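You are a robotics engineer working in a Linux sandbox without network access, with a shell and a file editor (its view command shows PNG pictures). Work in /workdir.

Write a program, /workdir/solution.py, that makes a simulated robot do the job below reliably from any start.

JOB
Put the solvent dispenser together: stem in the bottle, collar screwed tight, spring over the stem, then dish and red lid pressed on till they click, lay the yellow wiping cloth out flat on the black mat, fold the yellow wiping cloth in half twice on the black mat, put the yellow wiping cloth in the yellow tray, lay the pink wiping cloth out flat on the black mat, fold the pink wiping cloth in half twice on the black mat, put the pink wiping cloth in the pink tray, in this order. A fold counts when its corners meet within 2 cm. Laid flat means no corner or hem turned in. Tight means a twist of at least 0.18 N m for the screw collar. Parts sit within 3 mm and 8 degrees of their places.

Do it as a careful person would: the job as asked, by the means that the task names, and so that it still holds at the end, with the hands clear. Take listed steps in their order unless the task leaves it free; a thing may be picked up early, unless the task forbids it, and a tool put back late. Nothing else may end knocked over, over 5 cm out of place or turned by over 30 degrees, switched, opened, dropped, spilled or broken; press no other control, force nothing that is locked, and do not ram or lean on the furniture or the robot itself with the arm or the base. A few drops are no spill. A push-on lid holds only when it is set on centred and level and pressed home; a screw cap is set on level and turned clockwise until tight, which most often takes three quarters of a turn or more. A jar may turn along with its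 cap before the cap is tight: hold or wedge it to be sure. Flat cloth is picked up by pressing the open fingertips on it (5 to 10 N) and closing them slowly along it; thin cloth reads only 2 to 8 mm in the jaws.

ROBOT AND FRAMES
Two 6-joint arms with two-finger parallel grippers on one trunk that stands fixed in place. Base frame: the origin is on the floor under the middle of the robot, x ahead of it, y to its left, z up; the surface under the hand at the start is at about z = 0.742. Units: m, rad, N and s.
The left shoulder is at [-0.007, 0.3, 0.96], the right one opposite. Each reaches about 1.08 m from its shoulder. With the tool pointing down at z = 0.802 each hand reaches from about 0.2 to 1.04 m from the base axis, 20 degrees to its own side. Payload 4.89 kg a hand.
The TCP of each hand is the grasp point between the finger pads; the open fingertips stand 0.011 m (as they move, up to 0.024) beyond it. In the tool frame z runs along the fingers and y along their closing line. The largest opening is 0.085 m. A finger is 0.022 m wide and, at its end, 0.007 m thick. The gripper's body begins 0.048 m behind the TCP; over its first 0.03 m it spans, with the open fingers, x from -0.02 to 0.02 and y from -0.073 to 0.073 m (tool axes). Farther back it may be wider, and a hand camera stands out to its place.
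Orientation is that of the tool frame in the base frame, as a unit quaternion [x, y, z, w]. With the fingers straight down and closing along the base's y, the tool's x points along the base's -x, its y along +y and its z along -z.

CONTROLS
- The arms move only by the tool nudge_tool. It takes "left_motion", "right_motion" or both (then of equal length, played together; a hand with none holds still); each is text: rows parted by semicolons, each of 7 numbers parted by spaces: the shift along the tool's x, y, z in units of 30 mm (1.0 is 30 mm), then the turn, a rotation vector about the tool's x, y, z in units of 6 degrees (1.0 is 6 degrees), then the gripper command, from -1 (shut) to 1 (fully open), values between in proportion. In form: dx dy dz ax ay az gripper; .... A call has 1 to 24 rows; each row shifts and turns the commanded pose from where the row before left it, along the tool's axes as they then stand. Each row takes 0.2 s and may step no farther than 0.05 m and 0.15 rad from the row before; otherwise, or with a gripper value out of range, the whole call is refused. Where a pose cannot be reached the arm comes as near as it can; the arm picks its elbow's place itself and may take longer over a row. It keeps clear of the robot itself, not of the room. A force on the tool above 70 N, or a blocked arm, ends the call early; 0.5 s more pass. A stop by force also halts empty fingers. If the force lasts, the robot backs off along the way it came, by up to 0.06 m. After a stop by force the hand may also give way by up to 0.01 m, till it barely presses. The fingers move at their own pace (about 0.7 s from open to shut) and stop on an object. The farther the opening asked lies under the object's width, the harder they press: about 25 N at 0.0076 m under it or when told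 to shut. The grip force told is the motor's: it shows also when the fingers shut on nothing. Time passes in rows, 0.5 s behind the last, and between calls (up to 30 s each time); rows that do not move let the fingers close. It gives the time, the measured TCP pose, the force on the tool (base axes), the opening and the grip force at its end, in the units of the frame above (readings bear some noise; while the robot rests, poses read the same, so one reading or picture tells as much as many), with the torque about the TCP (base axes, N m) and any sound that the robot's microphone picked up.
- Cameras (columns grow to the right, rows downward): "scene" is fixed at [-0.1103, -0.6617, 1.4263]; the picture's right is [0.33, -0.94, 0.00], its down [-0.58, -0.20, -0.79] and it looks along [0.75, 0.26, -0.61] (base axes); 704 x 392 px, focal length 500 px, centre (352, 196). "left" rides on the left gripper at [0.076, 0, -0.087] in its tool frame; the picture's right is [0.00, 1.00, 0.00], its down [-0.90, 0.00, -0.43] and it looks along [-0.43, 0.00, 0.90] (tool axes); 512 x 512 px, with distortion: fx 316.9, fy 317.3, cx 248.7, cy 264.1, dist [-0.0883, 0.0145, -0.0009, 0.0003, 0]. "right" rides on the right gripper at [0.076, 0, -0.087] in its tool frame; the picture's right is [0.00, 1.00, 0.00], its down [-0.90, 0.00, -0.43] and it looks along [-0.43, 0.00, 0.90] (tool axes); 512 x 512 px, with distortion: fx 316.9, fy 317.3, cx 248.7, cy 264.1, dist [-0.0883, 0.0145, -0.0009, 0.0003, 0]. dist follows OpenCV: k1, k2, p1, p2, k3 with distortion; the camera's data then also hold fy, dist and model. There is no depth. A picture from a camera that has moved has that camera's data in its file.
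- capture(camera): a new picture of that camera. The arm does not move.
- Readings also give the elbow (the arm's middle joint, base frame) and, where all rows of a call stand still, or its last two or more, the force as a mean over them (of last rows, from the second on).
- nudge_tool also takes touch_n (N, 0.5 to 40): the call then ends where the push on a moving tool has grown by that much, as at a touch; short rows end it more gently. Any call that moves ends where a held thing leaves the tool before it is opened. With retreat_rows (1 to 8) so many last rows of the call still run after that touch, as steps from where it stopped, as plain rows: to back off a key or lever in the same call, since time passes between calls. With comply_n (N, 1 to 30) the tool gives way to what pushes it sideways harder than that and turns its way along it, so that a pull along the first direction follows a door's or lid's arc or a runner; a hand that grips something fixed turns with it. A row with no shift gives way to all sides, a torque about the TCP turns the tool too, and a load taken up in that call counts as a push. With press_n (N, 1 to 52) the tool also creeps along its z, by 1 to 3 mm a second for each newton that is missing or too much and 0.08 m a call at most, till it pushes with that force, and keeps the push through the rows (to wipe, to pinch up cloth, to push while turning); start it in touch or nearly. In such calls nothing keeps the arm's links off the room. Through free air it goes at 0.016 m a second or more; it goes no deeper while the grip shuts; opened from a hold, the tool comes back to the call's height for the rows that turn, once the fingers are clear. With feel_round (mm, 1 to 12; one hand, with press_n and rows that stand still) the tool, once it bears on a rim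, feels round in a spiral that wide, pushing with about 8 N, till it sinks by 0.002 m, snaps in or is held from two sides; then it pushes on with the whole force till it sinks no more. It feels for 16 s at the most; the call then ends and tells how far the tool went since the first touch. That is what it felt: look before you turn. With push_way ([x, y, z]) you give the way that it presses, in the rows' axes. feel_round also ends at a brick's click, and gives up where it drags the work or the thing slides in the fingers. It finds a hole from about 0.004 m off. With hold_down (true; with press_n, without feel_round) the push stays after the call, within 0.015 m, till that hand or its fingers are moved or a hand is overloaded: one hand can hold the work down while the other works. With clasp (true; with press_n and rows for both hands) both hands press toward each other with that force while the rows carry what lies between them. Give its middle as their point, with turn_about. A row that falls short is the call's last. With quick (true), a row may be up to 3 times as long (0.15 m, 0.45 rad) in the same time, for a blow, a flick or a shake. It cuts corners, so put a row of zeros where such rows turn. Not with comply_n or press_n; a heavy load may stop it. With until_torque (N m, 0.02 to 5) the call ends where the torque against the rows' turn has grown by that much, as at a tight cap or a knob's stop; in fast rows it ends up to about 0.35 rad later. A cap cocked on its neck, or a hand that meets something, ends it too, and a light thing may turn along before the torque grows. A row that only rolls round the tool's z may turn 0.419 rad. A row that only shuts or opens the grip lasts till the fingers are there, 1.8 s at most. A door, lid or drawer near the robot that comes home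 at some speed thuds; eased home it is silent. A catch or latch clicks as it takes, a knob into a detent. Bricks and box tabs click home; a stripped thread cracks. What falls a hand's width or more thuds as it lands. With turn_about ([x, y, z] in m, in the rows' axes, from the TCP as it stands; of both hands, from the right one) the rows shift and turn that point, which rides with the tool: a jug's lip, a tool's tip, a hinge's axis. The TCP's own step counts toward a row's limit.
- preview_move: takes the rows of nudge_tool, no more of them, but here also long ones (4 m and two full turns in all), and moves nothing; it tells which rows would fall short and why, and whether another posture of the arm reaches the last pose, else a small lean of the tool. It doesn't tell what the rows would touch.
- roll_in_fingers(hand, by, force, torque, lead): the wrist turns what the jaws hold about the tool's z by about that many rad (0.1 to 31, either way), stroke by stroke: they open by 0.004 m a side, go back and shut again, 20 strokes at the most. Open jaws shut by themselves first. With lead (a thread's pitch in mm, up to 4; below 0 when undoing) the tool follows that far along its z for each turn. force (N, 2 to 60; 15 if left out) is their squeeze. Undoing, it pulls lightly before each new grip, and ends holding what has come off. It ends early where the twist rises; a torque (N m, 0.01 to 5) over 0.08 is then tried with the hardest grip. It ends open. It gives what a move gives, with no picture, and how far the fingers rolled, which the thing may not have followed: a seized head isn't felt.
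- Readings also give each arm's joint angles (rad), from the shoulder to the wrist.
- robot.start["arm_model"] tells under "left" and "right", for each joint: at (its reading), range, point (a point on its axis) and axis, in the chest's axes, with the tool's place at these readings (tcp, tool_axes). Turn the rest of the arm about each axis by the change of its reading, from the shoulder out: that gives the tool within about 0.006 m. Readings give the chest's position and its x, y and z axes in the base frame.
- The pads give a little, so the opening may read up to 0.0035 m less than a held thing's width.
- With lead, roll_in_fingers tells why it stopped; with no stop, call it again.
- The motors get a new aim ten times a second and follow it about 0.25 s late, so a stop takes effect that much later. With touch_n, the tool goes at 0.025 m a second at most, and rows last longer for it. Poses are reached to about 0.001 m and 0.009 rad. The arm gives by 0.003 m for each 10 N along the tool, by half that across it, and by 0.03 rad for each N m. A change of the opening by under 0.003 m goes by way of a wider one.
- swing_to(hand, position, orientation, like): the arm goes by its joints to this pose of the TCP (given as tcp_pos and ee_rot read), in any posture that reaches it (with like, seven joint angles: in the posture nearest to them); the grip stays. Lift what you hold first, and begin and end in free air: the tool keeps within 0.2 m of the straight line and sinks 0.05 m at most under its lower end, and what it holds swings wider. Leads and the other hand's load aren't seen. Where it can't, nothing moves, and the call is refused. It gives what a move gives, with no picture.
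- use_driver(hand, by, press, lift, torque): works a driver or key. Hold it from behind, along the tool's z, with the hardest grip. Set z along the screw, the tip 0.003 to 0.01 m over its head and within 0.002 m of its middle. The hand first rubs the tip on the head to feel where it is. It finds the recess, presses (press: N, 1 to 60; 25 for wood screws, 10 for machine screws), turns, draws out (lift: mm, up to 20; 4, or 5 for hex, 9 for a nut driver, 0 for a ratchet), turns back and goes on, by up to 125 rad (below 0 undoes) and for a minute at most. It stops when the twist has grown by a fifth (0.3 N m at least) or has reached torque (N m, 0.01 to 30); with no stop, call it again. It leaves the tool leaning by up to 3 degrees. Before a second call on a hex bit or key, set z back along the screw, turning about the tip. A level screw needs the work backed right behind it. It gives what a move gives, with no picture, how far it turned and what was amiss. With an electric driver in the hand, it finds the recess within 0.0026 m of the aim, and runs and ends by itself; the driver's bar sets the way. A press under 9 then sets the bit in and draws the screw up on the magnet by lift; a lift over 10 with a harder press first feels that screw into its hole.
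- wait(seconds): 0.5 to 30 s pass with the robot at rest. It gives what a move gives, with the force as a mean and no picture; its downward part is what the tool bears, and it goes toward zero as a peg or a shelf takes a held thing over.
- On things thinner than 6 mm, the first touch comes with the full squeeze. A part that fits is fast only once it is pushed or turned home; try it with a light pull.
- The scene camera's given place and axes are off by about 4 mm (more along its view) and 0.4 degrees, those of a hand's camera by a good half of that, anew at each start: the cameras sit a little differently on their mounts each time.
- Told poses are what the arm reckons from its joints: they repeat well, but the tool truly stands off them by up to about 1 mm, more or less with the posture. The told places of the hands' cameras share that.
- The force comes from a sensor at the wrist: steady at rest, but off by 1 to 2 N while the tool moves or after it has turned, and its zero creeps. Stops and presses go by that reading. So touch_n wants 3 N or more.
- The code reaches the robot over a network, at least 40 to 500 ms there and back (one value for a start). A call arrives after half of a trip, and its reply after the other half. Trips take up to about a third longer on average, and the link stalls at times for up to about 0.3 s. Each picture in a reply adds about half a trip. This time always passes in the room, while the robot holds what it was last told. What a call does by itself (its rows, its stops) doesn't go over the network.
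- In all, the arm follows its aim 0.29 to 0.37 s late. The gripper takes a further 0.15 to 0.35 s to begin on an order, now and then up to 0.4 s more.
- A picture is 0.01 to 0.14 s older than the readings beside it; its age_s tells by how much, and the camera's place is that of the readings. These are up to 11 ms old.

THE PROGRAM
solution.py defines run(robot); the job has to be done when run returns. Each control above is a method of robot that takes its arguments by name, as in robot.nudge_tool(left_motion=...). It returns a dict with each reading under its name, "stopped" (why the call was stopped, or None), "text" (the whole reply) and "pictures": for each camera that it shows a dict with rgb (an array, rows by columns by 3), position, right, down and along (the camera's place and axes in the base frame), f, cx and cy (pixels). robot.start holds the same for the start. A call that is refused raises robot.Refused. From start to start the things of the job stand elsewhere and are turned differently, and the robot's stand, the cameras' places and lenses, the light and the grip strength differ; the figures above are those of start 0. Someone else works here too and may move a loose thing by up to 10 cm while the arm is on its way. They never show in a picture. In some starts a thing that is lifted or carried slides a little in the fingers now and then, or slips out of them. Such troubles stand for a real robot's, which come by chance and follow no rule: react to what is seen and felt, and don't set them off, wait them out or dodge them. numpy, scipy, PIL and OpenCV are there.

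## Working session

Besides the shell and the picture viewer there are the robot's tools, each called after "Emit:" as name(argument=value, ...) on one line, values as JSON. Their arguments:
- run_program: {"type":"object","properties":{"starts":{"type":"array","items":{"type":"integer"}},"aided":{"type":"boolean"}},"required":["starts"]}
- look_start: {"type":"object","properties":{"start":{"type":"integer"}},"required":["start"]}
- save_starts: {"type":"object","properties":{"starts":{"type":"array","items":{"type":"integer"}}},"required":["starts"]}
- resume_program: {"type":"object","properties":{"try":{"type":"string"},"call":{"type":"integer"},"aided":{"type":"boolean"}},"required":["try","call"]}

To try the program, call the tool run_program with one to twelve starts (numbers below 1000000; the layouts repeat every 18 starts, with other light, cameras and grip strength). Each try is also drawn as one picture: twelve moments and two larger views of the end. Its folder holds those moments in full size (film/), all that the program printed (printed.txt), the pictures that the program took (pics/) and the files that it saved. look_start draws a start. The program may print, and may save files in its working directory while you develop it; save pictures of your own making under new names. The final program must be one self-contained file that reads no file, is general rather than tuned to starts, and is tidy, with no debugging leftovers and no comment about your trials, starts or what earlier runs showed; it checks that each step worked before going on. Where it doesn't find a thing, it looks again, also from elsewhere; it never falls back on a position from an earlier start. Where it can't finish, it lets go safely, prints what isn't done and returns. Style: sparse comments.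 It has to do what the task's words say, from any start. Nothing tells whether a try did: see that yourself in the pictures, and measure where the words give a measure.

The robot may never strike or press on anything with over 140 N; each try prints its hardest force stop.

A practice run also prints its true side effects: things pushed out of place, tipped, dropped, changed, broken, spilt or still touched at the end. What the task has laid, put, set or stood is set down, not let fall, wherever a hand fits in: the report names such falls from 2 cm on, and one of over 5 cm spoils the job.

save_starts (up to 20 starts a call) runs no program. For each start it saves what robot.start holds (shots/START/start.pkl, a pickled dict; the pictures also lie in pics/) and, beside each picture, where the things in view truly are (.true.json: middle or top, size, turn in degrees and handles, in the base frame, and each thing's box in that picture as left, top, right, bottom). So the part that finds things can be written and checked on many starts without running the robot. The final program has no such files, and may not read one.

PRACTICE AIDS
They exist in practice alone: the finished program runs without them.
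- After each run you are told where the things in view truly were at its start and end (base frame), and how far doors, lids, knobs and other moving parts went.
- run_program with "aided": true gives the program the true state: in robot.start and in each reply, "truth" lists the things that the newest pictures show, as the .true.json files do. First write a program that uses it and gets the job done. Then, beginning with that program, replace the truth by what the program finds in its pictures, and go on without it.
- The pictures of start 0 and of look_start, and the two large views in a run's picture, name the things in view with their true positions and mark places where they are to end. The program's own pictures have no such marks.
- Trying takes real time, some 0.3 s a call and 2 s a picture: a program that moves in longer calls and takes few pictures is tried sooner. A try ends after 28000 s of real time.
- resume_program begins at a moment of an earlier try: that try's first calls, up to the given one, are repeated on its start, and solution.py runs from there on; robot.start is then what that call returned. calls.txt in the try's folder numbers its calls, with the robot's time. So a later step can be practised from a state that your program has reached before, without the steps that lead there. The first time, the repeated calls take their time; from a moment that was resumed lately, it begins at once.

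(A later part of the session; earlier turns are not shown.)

Emit:
run_program(starts=[342,360,378,396,414,432,319,337,355,373,391,409], aided=true)

```text
start 342: the program ran to its end; ended at 196 s after 106 calls; force stops 0; side effects: none; picture: runs/018_start342/film.png
truly, at the start (base frame, m): pump stem middle [0.967, -0.609, 0.751], turned 172.0 degrees; bronze spring middle [0.89, -0.495, 0.748], turned 4.0 degrees; screw collar middle [0.825, -0.502, 0.749], turned 12.0 degrees; steel dish middle [0.868, -0.578, 0.749], turned 90.0 degrees; red dust lid middle [0.947, -0.46, 0.748], turned 152.0 degrees; yellow wiping cloth middle [0.534, -0.106, 0.755], its own corners [[0.466, -0.011, 0.74], [0.477, -0.12, 0.741], [0.483, -0.166, 0.755], [0.662, -0.058, 0.741]], 33% lying open; black mat top [0.6, -0.435, 0.742], turned -90.0 degrees; yellow tray top [0.517, -0.729, 0.744], turned -86.0 degrees; pink wiping cloth middle [0.79, -0.099, 0.758], its own corners [[0.779, -0.095, 0.741], [0.834, -0.173, 0.779], [0.75, -0.104, 0.774], [0.823, -0.014, 0.741]], 25% lying open; pink tray top [0.766, -0.727, 0.744], turned -90.0 degrees; brass thumb nut middle [0.545, 0.067, 0.748], turned -90.0 degrees; brass thumb nut middle [0.607, 0.067, 0.748], turned -90.0 degrees; mist hood middle [0.545, 0.128, 0.765], turned -90.0 degrees; mist hood middle [0.607, 0.128, 0.765], turned -90.0 degrees; red link plug middle [0.67, 0.13, 0.752], turned -90.0 degrees; mist hood middle [0.545, 0.19, 0.765], turned -90.0 degrees
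truly, at the end (base frame, m): pump stem middle [0.967, -0.609, 0.751], turned 172.0 degrees; bronze spring middle [0.89, -0.495, 0.748], turned 4.0 degrees; screw collar middle [0.825, -0.502, 0.749], turned 12.0 degrees; steel dish middle [0.868, -0.578, 0.749], turned 90.0 degrees; red dust lid middle [0.947, -0.46, 0.748], turned 152.0 degrees; yellow wiping cloth middle [0.592, -0.444, 0.748], its own corners [[0.657, -0.581, 0.75], [0.644, -0.305, 0.743], [0.673, -0.352, 0.745], [0.656, -0.529, 0.755]], 48% lying open; black mat top [0.6, -0.435, 0.742], turned -90.0 degrees; yellow tray top [0.517, -0.729, 0.744], turned -86.0 degrees; pink wiping cloth middle [0.79, -0.099, 0.758], its own corners [[0.779, -0.095, 0.741], [0.834, -0.173, 0.779], [0.75, -0.104, 0.774], [0.823, -0.014, 0.741]], 25% lying open; pink tray top [0.766, -0.727, 0.744], turned -90.0 degrees; yellow tray middle [0.517, -0.729, 0.755], turned -86.0 degrees; mist hood middle [0.545, 0.128, 0.765], turned -90.0 degrees; mist hood middle [0.545, 0.19, 0.765], turned -90.0 degrees; mist hood middle [0.607, 0.128, 0.765], turned -90.0 degrees; brass thumb nut middle [0.545, 0.067, 0.748], turned -90.0 degrees; mist hood middle [0.607, 0.19, 0.765], turned -90.0 degrees

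start 360: the program ran to its end; ended at 206 s after 98 calls; force stops 0; side effects: none; picture: runs/018_start360/film.png
truly, at the start (base frame, m): pump stem middle [0.967, -0.609, 0.751], turned 172.0 degrees; bronze spring middle [0.89, -0.495, 0.748], turned 4.0 degrees; screw collar middle [0.825, -0.502, 0.749], turned 12.0 degrees; steel dish middle [0.868, -0.578, 0.749], turned 90.0 degrees; red dust lid middle [0.947, -0.46, 0.748], turned 152.0 degrees; yellow wiping cloth middle [0.534, -0.106, 0.755], its own corners [[0.466, -0.011, 0.74], [0.477, -0.12, 0.741], [0.483, -0.166, 0.755], [0.662, -0.058, 0.741]], 33% lying open; black mat top [0.6, -0.435, 0.742], turned -90.0 degrees; yellow tray top [0.517, -0.729, 0.744], turned -86.0 degrees; pink wiping cloth middle [0.79, -0.099, 0.758], its own corners [[0.779, -0.095, 0.741], [0.834, -0.173, 0.779], [0.75, -0.104, 0.774], [0.823, -0.014, 0.741]], 25% lying open; pink tray top [0.766, -0.727, 0.744], turned -90.0 degrees; brass thumb nut middle [0.545, 0.067, 0.748], turned -90.0 degrees; brass thumb nut middle [0.607, 0.067, 0.748], turned -90.0 degrees; mist hood middle [0.545, 0.128, 0.765], turned -90.0 degrees; mist hood middle [0.607, 0.128, 0.765], turned -90.0 degrees; red link plug middle [0.67, 0.13, 0.752], turned -90.0 degrees; mist hood middle [0.545, 0.19, 0.765], turned -90.0 degrees
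truly, at the end (base frame, m): pump stem middle [0.967, -0.609, 0.751], turned 172.0 degrees; bronze spring middle [0.89, -0.495, 0.748], turned 4.0 degrees; screw collar middle [0.825, -0.502, 0.749], turned 12.0 degrees; steel dish middle [0.868, -0.578, 0.749], turned 90.0 degrees; red dust lid middle [0.947, -0.46, 0.748], turned 152.0 degrees; yellow wiping cloth middle [0.584, -0.436, 0.754], its own corners [[0.649, -0.385, 0.748], [0.642, -0.397, 0.746], [0.58, -0.305, 0.75], [0.506, -0.49, 0.743]], 26% lying open; black mat top [0.6, -0.435, 0.742], turned -90.0 degrees; yellow tray top [0.517, -0.729, 0.744], turned -86.0 degrees; pink wiping cloth middle [0.79, -0.099, 0.758], its own corners [[0.779, -0.095, 0.741], [0.834, -0.173, 0.779], [0.75, -0.104, 0.774], [0.823, -0.014, 0.741]], 25% lying open; pink tray top [0.766, -0.727, 0.744], turned -90.0 degrees; mist hood middle [0.545, 0.128, 0.765], turned -90.0 degrees; dispenser bottle middle [0.84, -0.435, 0.786], turned -90.0 degrees; yellow tray middle [0.517, -0.729, 0.755], turned -86.0 degrees; pink tray middle [0.766, -0.727, 0.755], turned -90.0 degrees; blue battery cell middle [0.75, 0.11, 0.753], turned 90.0 degrees; blue battery cell middle [0.75, 0.064, 0.753], turned -90.0 degrees

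start 378: the program ran to its end; ended at 194 s after 84 calls; force stops 0; side effects: none; picture: runs/018_start378/film.png
truly, at the start (base frame, m): pump stem middle [0.967, -0.609, 0.751], turned 172.0 degrees; bronze spring middle [0.89, -0.495, 0.748], turned 4.0 degrees; screw collar middle [0.825, -0.502, 0.749], turned 12.0 degrees; steel dish middle [0.868, -0.578, 0.749], turned 90.0 degrees; red dust lid middle [0.947, -0.46, 0.748], turned 152.0 degrees; yellow wiping cloth middle [0.534, -0.106, 0.755], its own corners [[0.466, -0.011, 0.74], [0.477, -0.12, 0.741], [0.483, -0.166, 0.755], [0.662, -0.058, 0.741]], 33% lying open; black mat top [0.6, -0.435, 0.742], turned -90.0 degrees; yellow tray top [0.517, -0.729, 0.744], turned -86.0 degrees; pink wiping cloth middle [0.79, -0.099, 0.758], its own corners [[0.779, -0.095, 0.741], [0.834, -0.173, 0.779], [0.75, -0.104, 0.774], [0.823, -0.014, 0.741]], 25% lying open; pink tray top [0.766, -0.727, 0.744], turned -90.0 degrees; yellow tray middle [0.517, -0.729, 0.755], turned -86.0 degrees; brass thumb nut middle [0.545, 0.067, 0.748], turned -90.0 degrees; brass thumb nut middle [0.607, 0.067, 0.748], turned -90.0 degrees; mist hood middle [0.545, 0.128, 0.765], turned -90.0 degrees; mist hood middle [0.607, 0.128, 0.765], turned -90.0 degrees; red link plug middle [0.67, 0.13, 0.752], turned -90.0 degrees
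truly, at the end (base frame, m): pump stem middle [0.967, -0.609, 0.751], turned 172.0 degrees; bronze spring middle [0.89, -0.495, 0.748], turned 4.0 degrees; screw collar middle [0.825, -0.502, 0.749], turned 12.0 degrees; steel dish middle [0.868, -0.578, 0.749], turned 90.0 degrees; red dust lid middle [0.947, -0.46, 0.748], turned 152.0 degrees; yellow wiping cloth middle [0.599, -0.433, 0.748], its own corners [[0.661, -0.554, 0.744], [0.654, -0.31, 0.747], [0.68, -0.333, 0.745], [0.667, -0.531, 0.745]], 44% lying open; black mat top [0.6, -0.435, 0.742], turned -90.0 degrees; pink wiping cloth middle [0.79, -0.099, 0.758], its own corners [[0.779, -0.095, 0.741], [0.834, -0.173, 0.779], [0.75, -0.104, 0.774], [0.823, -0.014, 0.741]], 25% lying open; pink tray top [0.766, -0.727, 0.744], turned -90.0 degrees; dispenser bottle middle [0.84, -0.435, 0.786], turned -90.0 degrees; yellow tray middle [0.517, -0.729, 0.755], turned -86.0 degrees; pink tray middle [0.766, -0.727, 0.755], turned -90.0 degrees

start 396: the program ran to its end; ended at 229 s after 116 calls; force stops 0; side effects: none; picture: runs/018_start396/film.png
truly, at the start (base frame, m): pump stem middle [0.967, -0.609, 0.751], turned 172.0 degrees; bronze spring middle [0.89, -0.495, 0.748], turned 4.0 degrees; screw collar middle [0.825, -0.502, 0.749], turned 12.0 degrees; steel dish middle [0.868, -0.578, 0.749], turned 90.0 degrees; red dust lid middle [0.947, -0.46, 0.748], turned 152.0 degrees; yellow wiping cloth middle [0.534, -0.106, 0.755], its own corners [[0.466, -0.011, 0.74], [0.477, -0.12, 0.741], [0.483, -0.166, 0.755], [0.662, -0.058, 0.741]], 33% lying open; black mat top [0.6, -0.435, 0.742], turned -90.0 degrees; yellow tray top [0.517, -0.729, 0.744],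 turned -86.0 degrees; pink wiping cloth middle [0.79, -0.099, 0.758], its own corners [[0.779, -0.095, 0.741], [0.834, -0.173, 0.779], [0.75, -0.104, 0.774], [0.823, -0.014, 0.741]], 25% lying open; pink tray top [0.766, -0.727, 0.744], turned -90.0 degrees; brass thumb nut middle [0.545, 0.067, 0.748], turned -90.0 degrees; brass thumb nut middle [0.607, 0.067, 0.748], turned -90.0 degrees; mist hood middle [0.545, 0.128, 0.765], turned -90.0 degrees; mist hood middle [0.607, 0.128, 0.765], turned -90.0 degrees; mist hood middle [0.545, 0.19, 0.765], turned -90.0 degrees; red link plug middle [0.67, 0.13, 0.752], turned -90.0 degrees
truly, at the end (base frame, m): pump stem middle [0.967, -0.609, 0.751], turned 172.0 degrees; bronze spring middle [0.89, -0.495, 0.748], turned 4.0 degrees; screw collar middle [0.825, -0.502, 0.749], turned 12.0 degrees; steel dish middle [0.868, -0.578, 0.749], turned 90.0 degrees; red dust lid middle [0.947, -0.46, 0.748], turned 152.0 degrees; yellow wiping cloth middle [0.534, -0.106, 0.755], its own corners [[0.466, -0.011, 0.74], [0.477, -0.12, 0.741], [0.483, -0.166, 0.755], [0.662, -0.058, 0.741]], 33% lying open; black mat top [0.6, -0.435, 0.742], turned -90.0 degrees; pink wiping cloth middle [0.602, -0.434, 0.746], its own corners [[0.684, -0.531, 0.743], [0.661, -0.572, 0.743], [0.66, -0.299, 0.743], [0.676, -0.324, 0.745]], 49% lying open; pink tray top [0.766, -0.727, 0.744], turned -90.0 degrees; dispenser bottle middle [0.84, -0.435, 0.786], turned -90.0 degrees; yellow tray middle [0.517, -0.729, 0.755], turned -86.0 degrees; pink tray middle [0.766, -0.727, 0.755], turned -90.0 degrees

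start 414: the program ran to its end; ended at 80 s after 43 calls; force stops 0; side effects: none; picture: runs/018_start414/film.png
truly, at the start (base frame, m): pump stem middle [0.967, -0.609, 0.751], turned 172.0 degrees; bronze spring middle [0.89, -0.495, 0.748], turned 4.0 degrees; screw collar middle [0.825, -0.502, 0.749], turned 12.0 degrees; steel dish middle [0.868, -0.578, 0.749], turned 90.0 degrees; red dust lid middle [0.947, -0.46, 0.748], turned 152.0 degrees; yellow wiping cloth middle [0.534, -0.106, 0.755], its own corners [[0.466, -0.011, 0.74], [0.477, -0.12, 0.741], [0.483, -0.166, 0.755], [0.662, -0.058, 0.741]], 33% lying open; black mat top [0.6, -0.435, 0.742], turned -90.0 degrees; yellow tray top [0.517, -0.729, 0.744], turned -86.0 degrees; pink wiping cloth middle [0.79, -0.099, 0.758], its own corners [[0.779, -0.095, 0.741], [0.834, -0.173, 0.779], [0.75, -0.104, 0.774], [0.823, -0.014, 0.741]], 25% lying open; pink tray top [0.766, -0.727, 0.744], turned -90.0 degrees; brass thumb nut middle [0.545, 0.067, 0.748], turned -90.0 degrees; brass thumb nut middle [0.607, 0.067, 0.748], turned -90.0 degrees; mist hood middle [0.545, 0.128, 0.765], turned -90.0 degrees; mist hood middle [0.607, 0.128, 0.765], turned -90.0 degrees; yellow tray middle [0.517, -0.729, 0.755], turned -86.0 degrees; red link plug middle [0.67, 0.13, 0.752], turned -90.0 degrees
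truly, at the end (base frame, m): pump stem middle [0.967, -0.609, 0.751], turned 172.0 degrees; bronze spring middle [0.89, -0.495, 0.748], turned 4.0 degrees; screw collar middle [0.825, -0.502, 0.749], turned 12.0 degrees; steel dish middle [0.868, -0.578, 0.749], turned 90.0 degrees; red dust lid middle [0.947, -0.46, 0.748], turned 152.0 degrees; yellow wiping cloth middle [0.534, -0.106, 0.755], its own corners [[0.466, -0.011, 0.74], [0.477, -0.12, 0.741], [0.483, -0.166, 0.755], [0.662, -0.058, 0.741]], 33% lying open; black mat top [0.6, -0.435, 0.742], turned -90.0 degrees; yellow tray top [0.517, -0.729, 0.744], turned -86.0 degrees; pink wiping cloth middle [0.657, -0.418, 0.748], its own corners [[0.682, -0.224, 0.763], [0.543, -0.44, 0.746], [0.648, -0.593, 0.754], [0.543, -0.426, 0.743]], 43% lying open; pink tray top [0.766, -0.727, 0.744], turned -90.0 degrees; brass thumb nut middle [0.545, 0.067, 0.748], turned -90.0 degrees; brass thumb nut middle [0.607, 0.067, 0.748], turned -90.0 degrees; dispenser bottle middle [0.84, -0.435, 0.786], turned -90.0 degrees; yellow tray middle [0.517, -0.729, 0.755], turned -86.0 degrees

start 432: the program ran to its end; ended at 88 s after 45 calls; force stops 0; side effects: none; picture: runs/018_start432/film.png
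truly, at the start (base frame, m): pump stem middle [0.967, -0.609, 0.751], turned 172.0 degrees; bronze spring middle [0.89, -0.495, 0.748], turned 4.0 degrees; screw collar middle [0.825, -0.502, 0.749], turned 12.0 degrees; steel dish middle [0.868, -0.578, 0.749], turned 90.0 degrees; red dust lid middle [0.947, -0.46, 0.748], turned 152.0 degrees; yellow wiping cloth middle [0.534, -0.106, 0.755], its own corners [[0.466, -0.011, 0.74], [0.477, -0.12, 0.741], [0.483, -0.166, 0.755], [0.662, -0.058, 0.741]], 33% lying open; black mat top [0.6, -0.435, 0.742], turned -90.0 degrees; yellow tray top [0.517, -0.729, 0.744], turned -86.0 degrees; pink wiping cloth middle [0.79, -0.099, 0.758], its own corners [[0.779, -0.095, 0.741], [0.834, -0.173, 0.779], [0.75, -0.104, 0.774], [0.823, -0.014, 0.741]], 25% lying open; pink tray top [0.766, -0.727, 0.744], turned -90.0 degrees; yellow tray middle [0.517, -0.729, 0.755], turned -86.0 degrees; brass thumb nut middle [0.545, 0.067, 0.748], turned -90.0 degrees; mist hood middle [0.545, 0.128, 0.765], turned -90.0 degrees; brass thumb nut middle [0.607, 0.067, 0.748], turned -90.0 degrees; mist hood middle [0.607, 0.128, 0.765], turned -90.0 degrees; mist hood middle [0.545, 0.19, 0.765], turned -90.0 degrees
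truly, at the end (base frame, m): pump stem middle [0.967, -0.609, 0.751], turned 172.0 degrees; bronze spring middle [0.89, -0.495, 0.748], turned 4.0 degrees; screw collar middle [0.825, -0.502, 0.749], turned 12.0 degrees; steel dish middle [0.868, -0.578, 0.749], turned 90.0 degrees; red dust lid middle [0.947, -0.46, 0.748], turned 152.0 degrees; yellow wiping cloth middle [0.686, -0.42, 0.75], its own corners [[0.66, -0.587, 0.743], [0.666, -0.497, 0.755], [0.684, -0.233, 0.741], [0.585, -0.435, 0.743]], 39% lying open; black mat top [0.6, -0.435, 0.742], turned -90.0 degrees; yellow tray top [0.517, -0.729, 0.744], turned -86.0 degrees; pink wiping cloth middle [0.79, -0.099, 0.758], its own corners [[0.779, -0.095, 0.741], [0.834, -0.173, 0.779], [0.75, -0.104, 0.774], [0.823, -0.014, 0.741]], 25% lying open; pink tray top [0.766, -0.727, 0.744], turned -90.0 degrees; brass thumb nut middle [0.607, 0.067, 0.748], turned -90.0 degrees; dispenser bottle middle [0.84, -0.435, 0.786], turned -90.0 degrees; yellow tray middle [0.517, -0.729, 0.755], turned -86.0 degrees

start 319: the program ran to its end; ended at 221 s after 99 calls; force stops 2, the hardest at 70 N; side effects: none; picture: runs/018_start319/film.png
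truly, at the start (base frame, m): pump stem middle [0.886, -0.233, 0.751], turned 169.0 degrees; bronze spring middle [0.777, -0.287, 0.748], turned -23.0 degrees; screw collar middle [0.829, -0.593, 0.749], turned -56.0 degrees; steel dish middle [0.874, -0.338, 0.749], turned 174.0 degrees; red dust lid middle [0.926, -0.456, 0.748], turned 153.0 degrees; yellow wiping cloth middle [0.513, -0.213, 0.756], its own corners [[0.465, -0.128, 0.746], [0.452, -0.229, 0.741], [0.46, -0.273, 0.749], [0.643, -0.163, 0.741]], 34% lying open; black mat top [0.55, -0.485, 0.742], turned -90.0 degrees; yellow tray top [0.485, -0.771, 0.744], turned -93.0 degrees; pink wiping cloth middle [0.765, -0.183, 0.762], its own corners [[0.783, -0.186, 0.746], [0.797, -0.268, 0.764], [0.741, -0.188, 0.799], [0.791, -0.073, 0.741]], 27% lying open; pink tray top [0.731, -0.778, 0.744], turned -83.0 degrees; brass thumb nut middle [0.557, 0.017, 0.748], turned -90.0 degrees; mist hood middle [0.557, 0.078, 0.765], turned -90.0 degrees; brass thumb nut middle [0.495, 0.017, 0.748], turned -90.0 degrees; mist hood middle [0.495, 0.078, 0.765], turned -90.0 degrees; red link plug middle [0.62, 0.08, 0.752], turned -90.0 degrees; blue battery cell middle [0.7, 0.014, 0.753], turned -90.0 degrees
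truly, at the end (base frame, m): pump stem middle [0.886, -0.233, 0.751], turned 169.0 degrees; bronze spring middle [0.777, -0.287, 0.748], turned -23.0 degrees; screw collar middle [0.829, -0.593, 0.749], turned -56.0 degrees; steel dish middle [0.874, -0.338, 0.749], turned 174.0 degrees; red dust lid middle [0.926, -0.456, 0.748], turned 153.0 degrees; yellow wiping cloth middle [0.513, -0.213, 0.756], its own corners [[0.465, -0.128, 0.746], [0.452, -0.229, 0.741], [0.46, -0.273, 0.749], [0.643, -0.163, 0.741]], 34% lying open; black mat top [0.55, -0.485, 0.742], turned -90.0 degrees; yellow tray top [0.485, -0.771, 0.744], turned -93.0 degrees; pink wiping cloth middle [0.539, -0.493, 0.747], its own corners [[0.613, -0.594, 0.745], [0.589, -0.596, 0.743], [0.607, -0.382, 0.743], [0.604, -0.386, 0.745]], 42% lying open; pink tray top [0.731, -0.778, 0.744], turned -83.0 degrees; mist hood middle [0.495, 0.078, 0.765], turned -90.0 degrees; dispenser bottle middle [0.79, -0.485, 0.786], turned -90.0 degrees; brass thumb nut middle [0.495, 0.017, 0.748], turned -90.0 degrees; brass thumb nut middle [0.557, 0.017, 0.748], turned -90.0 degrees; yellow tray middle [0.485, -0.771, 0.755], turned -93.0 degrees; pink tray middle [0.731, -0.778, 0.755], turned -83.0 degrees

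start 337: the program ran to its end; ended at 189 s after 84 calls; force stops 0; side effects: none; picture: runs/018_start337/film.png
truly, at the start (base frame, m): pump stem middle [0.886, -0.233, 0.751], turned 169.0 degrees; bronze spring middle [0.777, -0.287, 0.748], turned -23.0 degrees; screw collar middle [0.829, -0.593, 0.749], turned -56.0 degrees; steel dish middle [0.874, -0.338, 0.749], turned 174.0 degrees; red dust lid middle [0.926, -0.456, 0.748], turned 153.0 degrees; yellow wiping cloth middle [0.513, -0.213, 0.756], its own corners [[0.465, -0.128, 0.746], [0.452, -0.229, 0.741], [0.46, -0.273, 0.749], [0.643, -0.163, 0.741]], 34% lying open; black mat top [0.55, -0.485, 0.742], turned -90.0 degrees; yellow tray top [0.485, -0.771, 0.744], turned -93.0 degrees; pink wiping cloth middle [0.765, -0.183, 0.762], its own corners [[0.783, -0.186, 0.746], [0.797, -0.268, 0.764], [0.741, -0.188, 0.799], [0.791, -0.073, 0.741]], 27% lying open; pink tray top [0.731, -0.778, 0.744], turned -83.0 degrees; mist hood middle [0.557, 0.078, 0.765], turned -90.0 degrees; brass thumb nut middle [0.557, 0.017, 0.748], turned -90.0 degrees; mist hood middle [0.495, 0.078, 0.765], turned -90.0 degrees; brass thumb nut middle [0.495, 0.017, 0.748], turned -90.0 degrees; red link plug middle [0.62, 0.08, 0.752], turned -90.0 degrees; mist hood middle [0.557, 0.14, 0.765], turned -90.0 degrees
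truly, at the end (base frame, m): pump stem middle [0.886, -0.233, 0.751], turned 169.0 degrees; bronze spring middle [0.777, -0.287, 0.748], turned -23.0 degrees; screw collar middle [0.829, -0.593, 0.749], turned -56.0 degrees; steel dish middle [0.874, -0.338, 0.749], turned 174.0 degrees; red dust lid middle [0.926, -0.456, 0.748], turned 153.0 degrees; yellow wiping cloth middle [0.542, -0.479, 0.748], its own corners [[0.602, -0.356, 0.746], [0.611, -0.375, 0.748], [0.595, -0.597, 0.753], [0.583, -0.594, 0.743]], 41% lying open; black mat top [0.55, -0.485, 0.742], turned -90.0 degrees; yellow tray top [0.485, -0.771, 0.744], turned -93.0 degrees; pink wiping cloth middle [0.765, -0.183, 0.762], its own corners [[0.783, -0.186, 0.746], [0.797, -0.268, 0.764], [0.741, -0.188, 0.799], [0.791, -0.073, 0.741]], 27% lying open; pink tray top [0.731, -0.778, 0.744], turned -83.0 degrees; mist hood middle [0.495, 0.14, 0.765], turned -90.0 degrees; mist hood middle [0.495, 0.078, 0.765], turned -90.0 degrees; mist hood middle [0.557, 0.14, 0.765], turned -90.0 degrees; dispenser bottle middle [0.79, -0.485, 0.786], turned -90.0 degrees; mist hood middle [0.557, 0.078, 0.765], turned -90.0 degrees; brass thumb nut middle [0.495, 0.017, 0.748], turned -90.0 degrees

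start 355: the program ran to its end; ended at 209 s after 94 calls; force stops 0; side effects: none; picture: runs/018_start355/film.png
truly, at the start (base frame, m): pump stem middle [0.886, -0.233, 0.751], turned 169.0 degrees; bronze spring middle [0.777, -0.287, 0.748], turned -23.0 degrees; screw collar middle [0.829, -0.593, 0.749], turned -56.0 degrees; steel dish middle [0.874, -0.338, 0.749], turned 174.0 degrees; red dust lid middle [0.926, -0.456, 0.748], turned 153.0 degrees; yellow wiping cloth middle [0.513, -0.213, 0.756], its own corners [[0.465, -0.128, 0.746], [0.452, -0.229, 0.741], [0.46, -0.273, 0.749], [0.643, -0.163, 0.741]], 34% lying open; black mat top [0.55, -0.485, 0.742], turned -90.0 degrees; yellow tray top [0.485, -0.771, 0.744], turned -93.0 degrees; pink wiping cloth middle [0.765, -0.183, 0.762], its own corners [[0.783, -0.186, 0.746], [0.797, -0.268, 0.764], [0.741, -0.188, 0.799], [0.791, -0.073, 0.741]], 27% lying open; pink tray top [0.731, -0.778, 0.744], turned -83.0 degrees; mist hood middle [0.557, 0.078, 0.765], turned -90.0 degrees; mist hood middle [0.495, 0.078, 0.765], turned -90.0 degrees; brass thumb nut middle [0.557, 0.017, 0.748], turned -90.0 degrees; brass thumb nut middle [0.495, 0.017, 0.748], turned -90.0 degrees; red link plug middle [0.62, 0.08, 0.752], turned -90.0 degrees; mist hood middle [0.557, 0.14, 0.765], turned -90.0 degrees
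truly, at the end (base frame, m): pump stem middle [0.886, -0.233, 0.751], turned 169.0 degrees; bronze spring middle [0.777, -0.287, 0.748], turned -23.0 degrees; screw collar middle [0.829, -0.593, 0.749], turned -56.0 degrees; steel dish middle [0.874, -0.338, 0.749], turned 174.0 degrees; red dust lid middle [0.926, -0.456, 0.748], turned 153.0 degrees; yellow wiping cloth middle [0.513, -0.213, 0.756], its own corners [[0.465, -0.128, 0.746], [0.452, -0.229, 0.741], [0.46, -0.273, 0.749], [0.643, -0.163, 0.741]], 34% lying open; black mat top [0.55, -0.485, 0.742], turned -90.0 degrees; yellow tray top [0.485, -0.771, 0.744], turned -93.0 degrees; pink wiping cloth middle [0.535, -0.492, 0.758], its own corners [[0.585, -0.435, 0.743], [0.579, -0.438, 0.744], [0.584, -0.388, 0.743], [0.532, -0.555, 0.743]], 23% lying open; pink tray top [0.731, -0.778, 0.744], turned -83.0 degrees; dispenser bottle middle [0.79, -0.485, 0.786], turned -90.0 degrees; mist hood middle [0.557, 0.078, 0.765], turned -90.0 degrees; yellow tray middle [0.485, -0.771, 0.755], turned -93.0 degrees; brass thumb nut middle [0.495, 0.017, 0.748], turned -90.0 degrees; brass thumb nut middle [0.557, 0.017, 0.748], turned -90.0 degrees; pink tray middle [0.731, -0.778, 0.755], turned -83.0 degrees

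start 373: the program ran to its end; ended at 112 s after 58 calls; force stops 0; side effects: none; picture: runs/018_start373/film.png
truly, at the start (base frame, m): pump stem middle [0.886, -0.233, 0.751], turned 169.0 degrees; bronze spring middle [0.777, -0.287, 0.748], turned -23.0 degrees; screw collar middle [0.829, -0.593, 0.749], turned -56.0 degrees; steel dish middle [0.874, -0.338, 0.749], turned 174.0 degrees; red dust lid middle [0.926, -0.456, 0.748], turned 153.0 degrees; yellow wiping cloth middle [0.513, -0.213, 0.756], its own corners [[0.465, -0.128, 0.746], [0.452, -0.229, 0.741], [0.46, -0.273, 0.749], [0.643, -0.163, 0.741]], 34% lying open; black mat top [0.55, -0.485, 0.742], turned -90.0 degrees; yellow tray top [0.485, -0.771, 0.744], turned -93.0 degrees; pink wiping cloth middle [0.765, -0.183, 0.762], its own corners [[0.783, -0.186, 0.746], [0.797, -0.268, 0.764], [0.741, -0.188, 0.799], [0.791, -0.073, 0.741]], 27% lying open; pink tray top [0.731, -0.778, 0.744], turned -83.0 degrees; brass thumb nut middle [0.495, 0.017, 0.748], turned -90.0 degrees; mist hood middle [0.495, 0.078, 0.765], turned -90.0 degrees; brass thumb nut middle [0.557, 0.017, 0.748], turned -90.0 degrees; mist hood middle [0.557, 0.078, 0.765], turned -90.0 degrees; mist hood middle [0.495, 0.14, 0.765], turned -90.0 degrees; mist hood middle [0.557, 0.14, 0.765], turned -90.0 degrees
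truly, at the end (base frame, m): pump stem middle [0.886, -0.233, 0.751], turned 169.0 degrees; bronze spring middle [0.777, -0.287, 0.748], turned -23.0 degrees; screw collar middle [0.829, -0.593, 0.749], turned -56.0 degrees; steel dish middle [0.874, -0.338, 0.749], turned 174.0 degrees; red dust lid middle [0.926, -0.456, 0.748], turned 153.0 degrees; yellow wiping cloth middle [0.59, -0.61, 0.755], its own corners [[0.645, -0.638, 0.743], [0.695, -0.491, 0.743], [0.608, -0.655, 0.753], [0.412, -0.636, 0.746]], 49% lying open; black mat top [0.55, -0.485, 0.742], turned -90.0 degrees; yellow tray top [0.485, -0.771, 0.744], turned -93.0 degrees; pink wiping cloth middle [0.765, -0.183, 0.762], its own corners [[0.783, -0.186, 0.746], [0.797, -0.268, 0.764], [0.741, -0.188, 0.799], [0.791, -0.073, 0.741]], 27% lying open; pink tray top [0.731, -0.778, 0.744], turned -83.0 degrees; dispenser bottle middle [0.79, -0.485, 0.786], turned -90.0 degrees; yellow tray middle [0.485, -0.771, 0.755], turned -93.0 degrees

start 391: the program ran to its end; ended at 214 s after 82 calls; force stops 1, the hardest at 70 N; side effects: none; picture: runs/018_start391/film.png
truly, at the start (base frame, m): pump stem middle [0.885, -0.234, 0.751], turned 169.0 degrees; bronze spring middle [0.777, -0.288, 0.748], turned -23.0 degrees; screw collar middle [0.829, -0.594, 0.749], turned -56.0 degrees; steel dish middle [0.874, -0.338, 0.749], turned 174.0 degrees; red dust lid middle [0.926, -0.457, 0.748], turned 153.0 degrees; yellow wiping cloth middle [0.513, -0.213, 0.756], its own corners [[0.465, -0.128, 0.746], [0.452, -0.229, 0.741], [0.46, -0.273, 0.749], [0.643, -0.163, 0.741]], 34% lying open; black mat top [0.55, -0.485, 0.742], turned -90.0 degrees; yellow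 tray top [0.484, -0.771, 0.744], turned -93.0 degrees; pink wiping cloth middle [0.765, -0.183, 0.762], its own corners [[0.783, -0.186, 0.746], [0.797, -0.268, 0.764], [0.741, -0.188, 0.799], [0.791, -0.073, 0.741]], 27% lying open; pink tray top [0.731, -0.778, 0.744], turned -83.0 degrees; mist hood middle [0.557, 0.078, 0.765], turned -90.0 degrees; brass thumb nut middle [0.557, 0.017, 0.748], turned -90.0 degrees; mist hood middle [0.495, 0.078, 0.765], turned -90.0 degrees; brass thumb nut middle [0.495, 0.017, 0.748], turned -90.0 degrees; red link plug middle [0.62, 0.08, 0.752], turned -90.0 degrees; blue battery cell middle [0.7, 0.014, 0.753], turned -90.0 degrees
truly, at the end (base frame, m): pump stem middle [0.885, -0.234, 0.751], turned 169.0 degrees; bronze spring middle [0.777, -0.288, 0.748], turned -23.0 degrees; screw collar middle [0.829, -0.594, 0.749], turned -56.0 degrees; steel dish middle [0.874, -0.338, 0.749], turned 174.0 degrees; red dust lid middle [0.926, -0.457, 0.748], turned 153.0 degrees; yellow wiping cloth middle [0.513, -0.213, 0.756], its own corners [[0.465, -0.128, 0.746], [0.452, -0.229, 0.741], [0.459, -0.273, 0.749], [0.643, -0.163, 0.741]], 34% lying open; black mat top [0.55, -0.485, 0.742], turned -90.0 degrees; pink wiping cloth middle [0.544, -0.498, 0.747], its own corners [[0.604, -0.372, 0.748], [0.62, -0.39, 0.744], [0.6, -0.618, 0.757], [0.61, -0.614, 0.747]], 45% lying open; pink tray top [0.731, -0.778, 0.744], turned -83.0 degrees; mist hood middle [0.495, 0.078, 0.765], turned -90.0 degrees; mist hood middle [0.557, 0.14, 0.765], turned -90.0 degrees; dispenser bottle middle [0.79, -0.485, 0.786], turned -90.0 degrees; mist hood middle [0.557, 0.078, 0.765], turned -90.0 degrees; brass thumb nut middle [0.495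, 0.017, 0.748], turned -90.0 degrees; brass thumb nut middle [0.557, 0.017, 0.748], turned -90.0 degrees; red link plug middle [0.62, 0.08, 0.752], turned -90.0 degrees

start 409: the program ran to its end; ended at 194 s after 90 calls; force stops 0; side effects: none; picture: runs/018_start409/film.png
truly, at the start (base frame, m): pump stem middle [0.886, -0.233, 0.751], turned 169.0 degrees; bronze spring middle [0.777, -0.287, 0.748], turned -23.0 degrees; screw collar middle [0.829, -0.593, 0.749], turned -56.0 degrees; steel dish middle [0.874, -0.338, 0.749], turned 174.0 degrees; red dust lid middle [0.926, -0.456, 0.748], turned 153.0 degrees; yellow wiping cloth middle [0.513, -0.213, 0.756], its own corners [[0.465, -0.128, 0.746], [0.452, -0.229, 0.741], [0.46, -0.273, 0.749], [0.643, -0.163, 0.741]], 34% lying open; black mat top [0.55, -0.485, 0.742], turned -90.0 degrees; yellow tray top [0.485, -0.771, 0.744], turned -93.0 degrees; pink wiping cloth middle [0.765, -0.183, 0.762], its own corners [[0.783, -0.186, 0.746], [0.797, -0.268, 0.764], [0.741, -0.188, 0.799], [0.791, -0.073, 0.741]], 27% lying open; pink tray top [0.731, -0.778, 0.744], turned -83.0 degrees; mist hood middle [0.557, 0.078, 0.765], turned -90.0 degrees; brass thumb nut middle [0.557, 0.017, 0.748], turned -90.0 degrees; mist hood middle [0.495, 0.078, 0.765], turned -90.0 degrees; brass thumb nut middle [0.495, 0.017, 0.748], turned -90.0 degrees; red link plug middle [0.62, 0.08, 0.752], turned -90.0 degrees; mist hood middle [0.557, 0.14, 0.765], turned -90.0 degrees
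truly, at the end (base frame, m): pump stem middle [0.886, -0.233, 0.751], turned 169.0 degrees; bronze spring middle [0.777, -0.287, 0.748], turned -23.0 degrees; screw collar middle [0.829, -0.593, 0.749], turned -56.0 degrees; steel dish middle [0.874, -0.338, 0.749], turned 174.0 degrees; red dust lid middle [0.926, -0.456, 0.748], turned 153.0 degrees; yellow wiping cloth middle [0.513, -0.213, 0.756], its own corners [[0.465, -0.128, 0.746], [0.452, -0.229, 0.741], [0.46, -0.273, 0.749], [0.643, -0.163, 0.741]], 34% lying open; black mat top [0.55, -0.485, 0.742], turned -90.0 degrees; pink wiping cloth middle [0.545, -0.499, 0.754], its own corners [[0.616, -0.473, 0.743], [0.61, -0.45, 0.756], [0.545, -0.378, 0.754], [0.547, -0.573, 0.744]], 27% lying open; pink tray top [0.731, -0.778, 0.744], turned -83.0 degrees; dispenser bottle middle [0.79, -0.485, 0.786], turned -90.0 degrees; mist hood middle [0.557, 0.078, 0.765], turned -90.0 degrees; brass thumb nut middle [0.495, 0.017, 0.748], turned -90.0 degrees; yellow tray middle [0.485, -0.771, 0.755], turned -93.0 degrees; brass thumb nut middle [0.557, 0.017, 0.748], turned -90.0 degrees; pink tray middle [0.731, -0.778, 0.755], turned -83.0 degrees; blue battery cell middle [0.7, 0.014, 0.753], turned -90.0 degrees
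```

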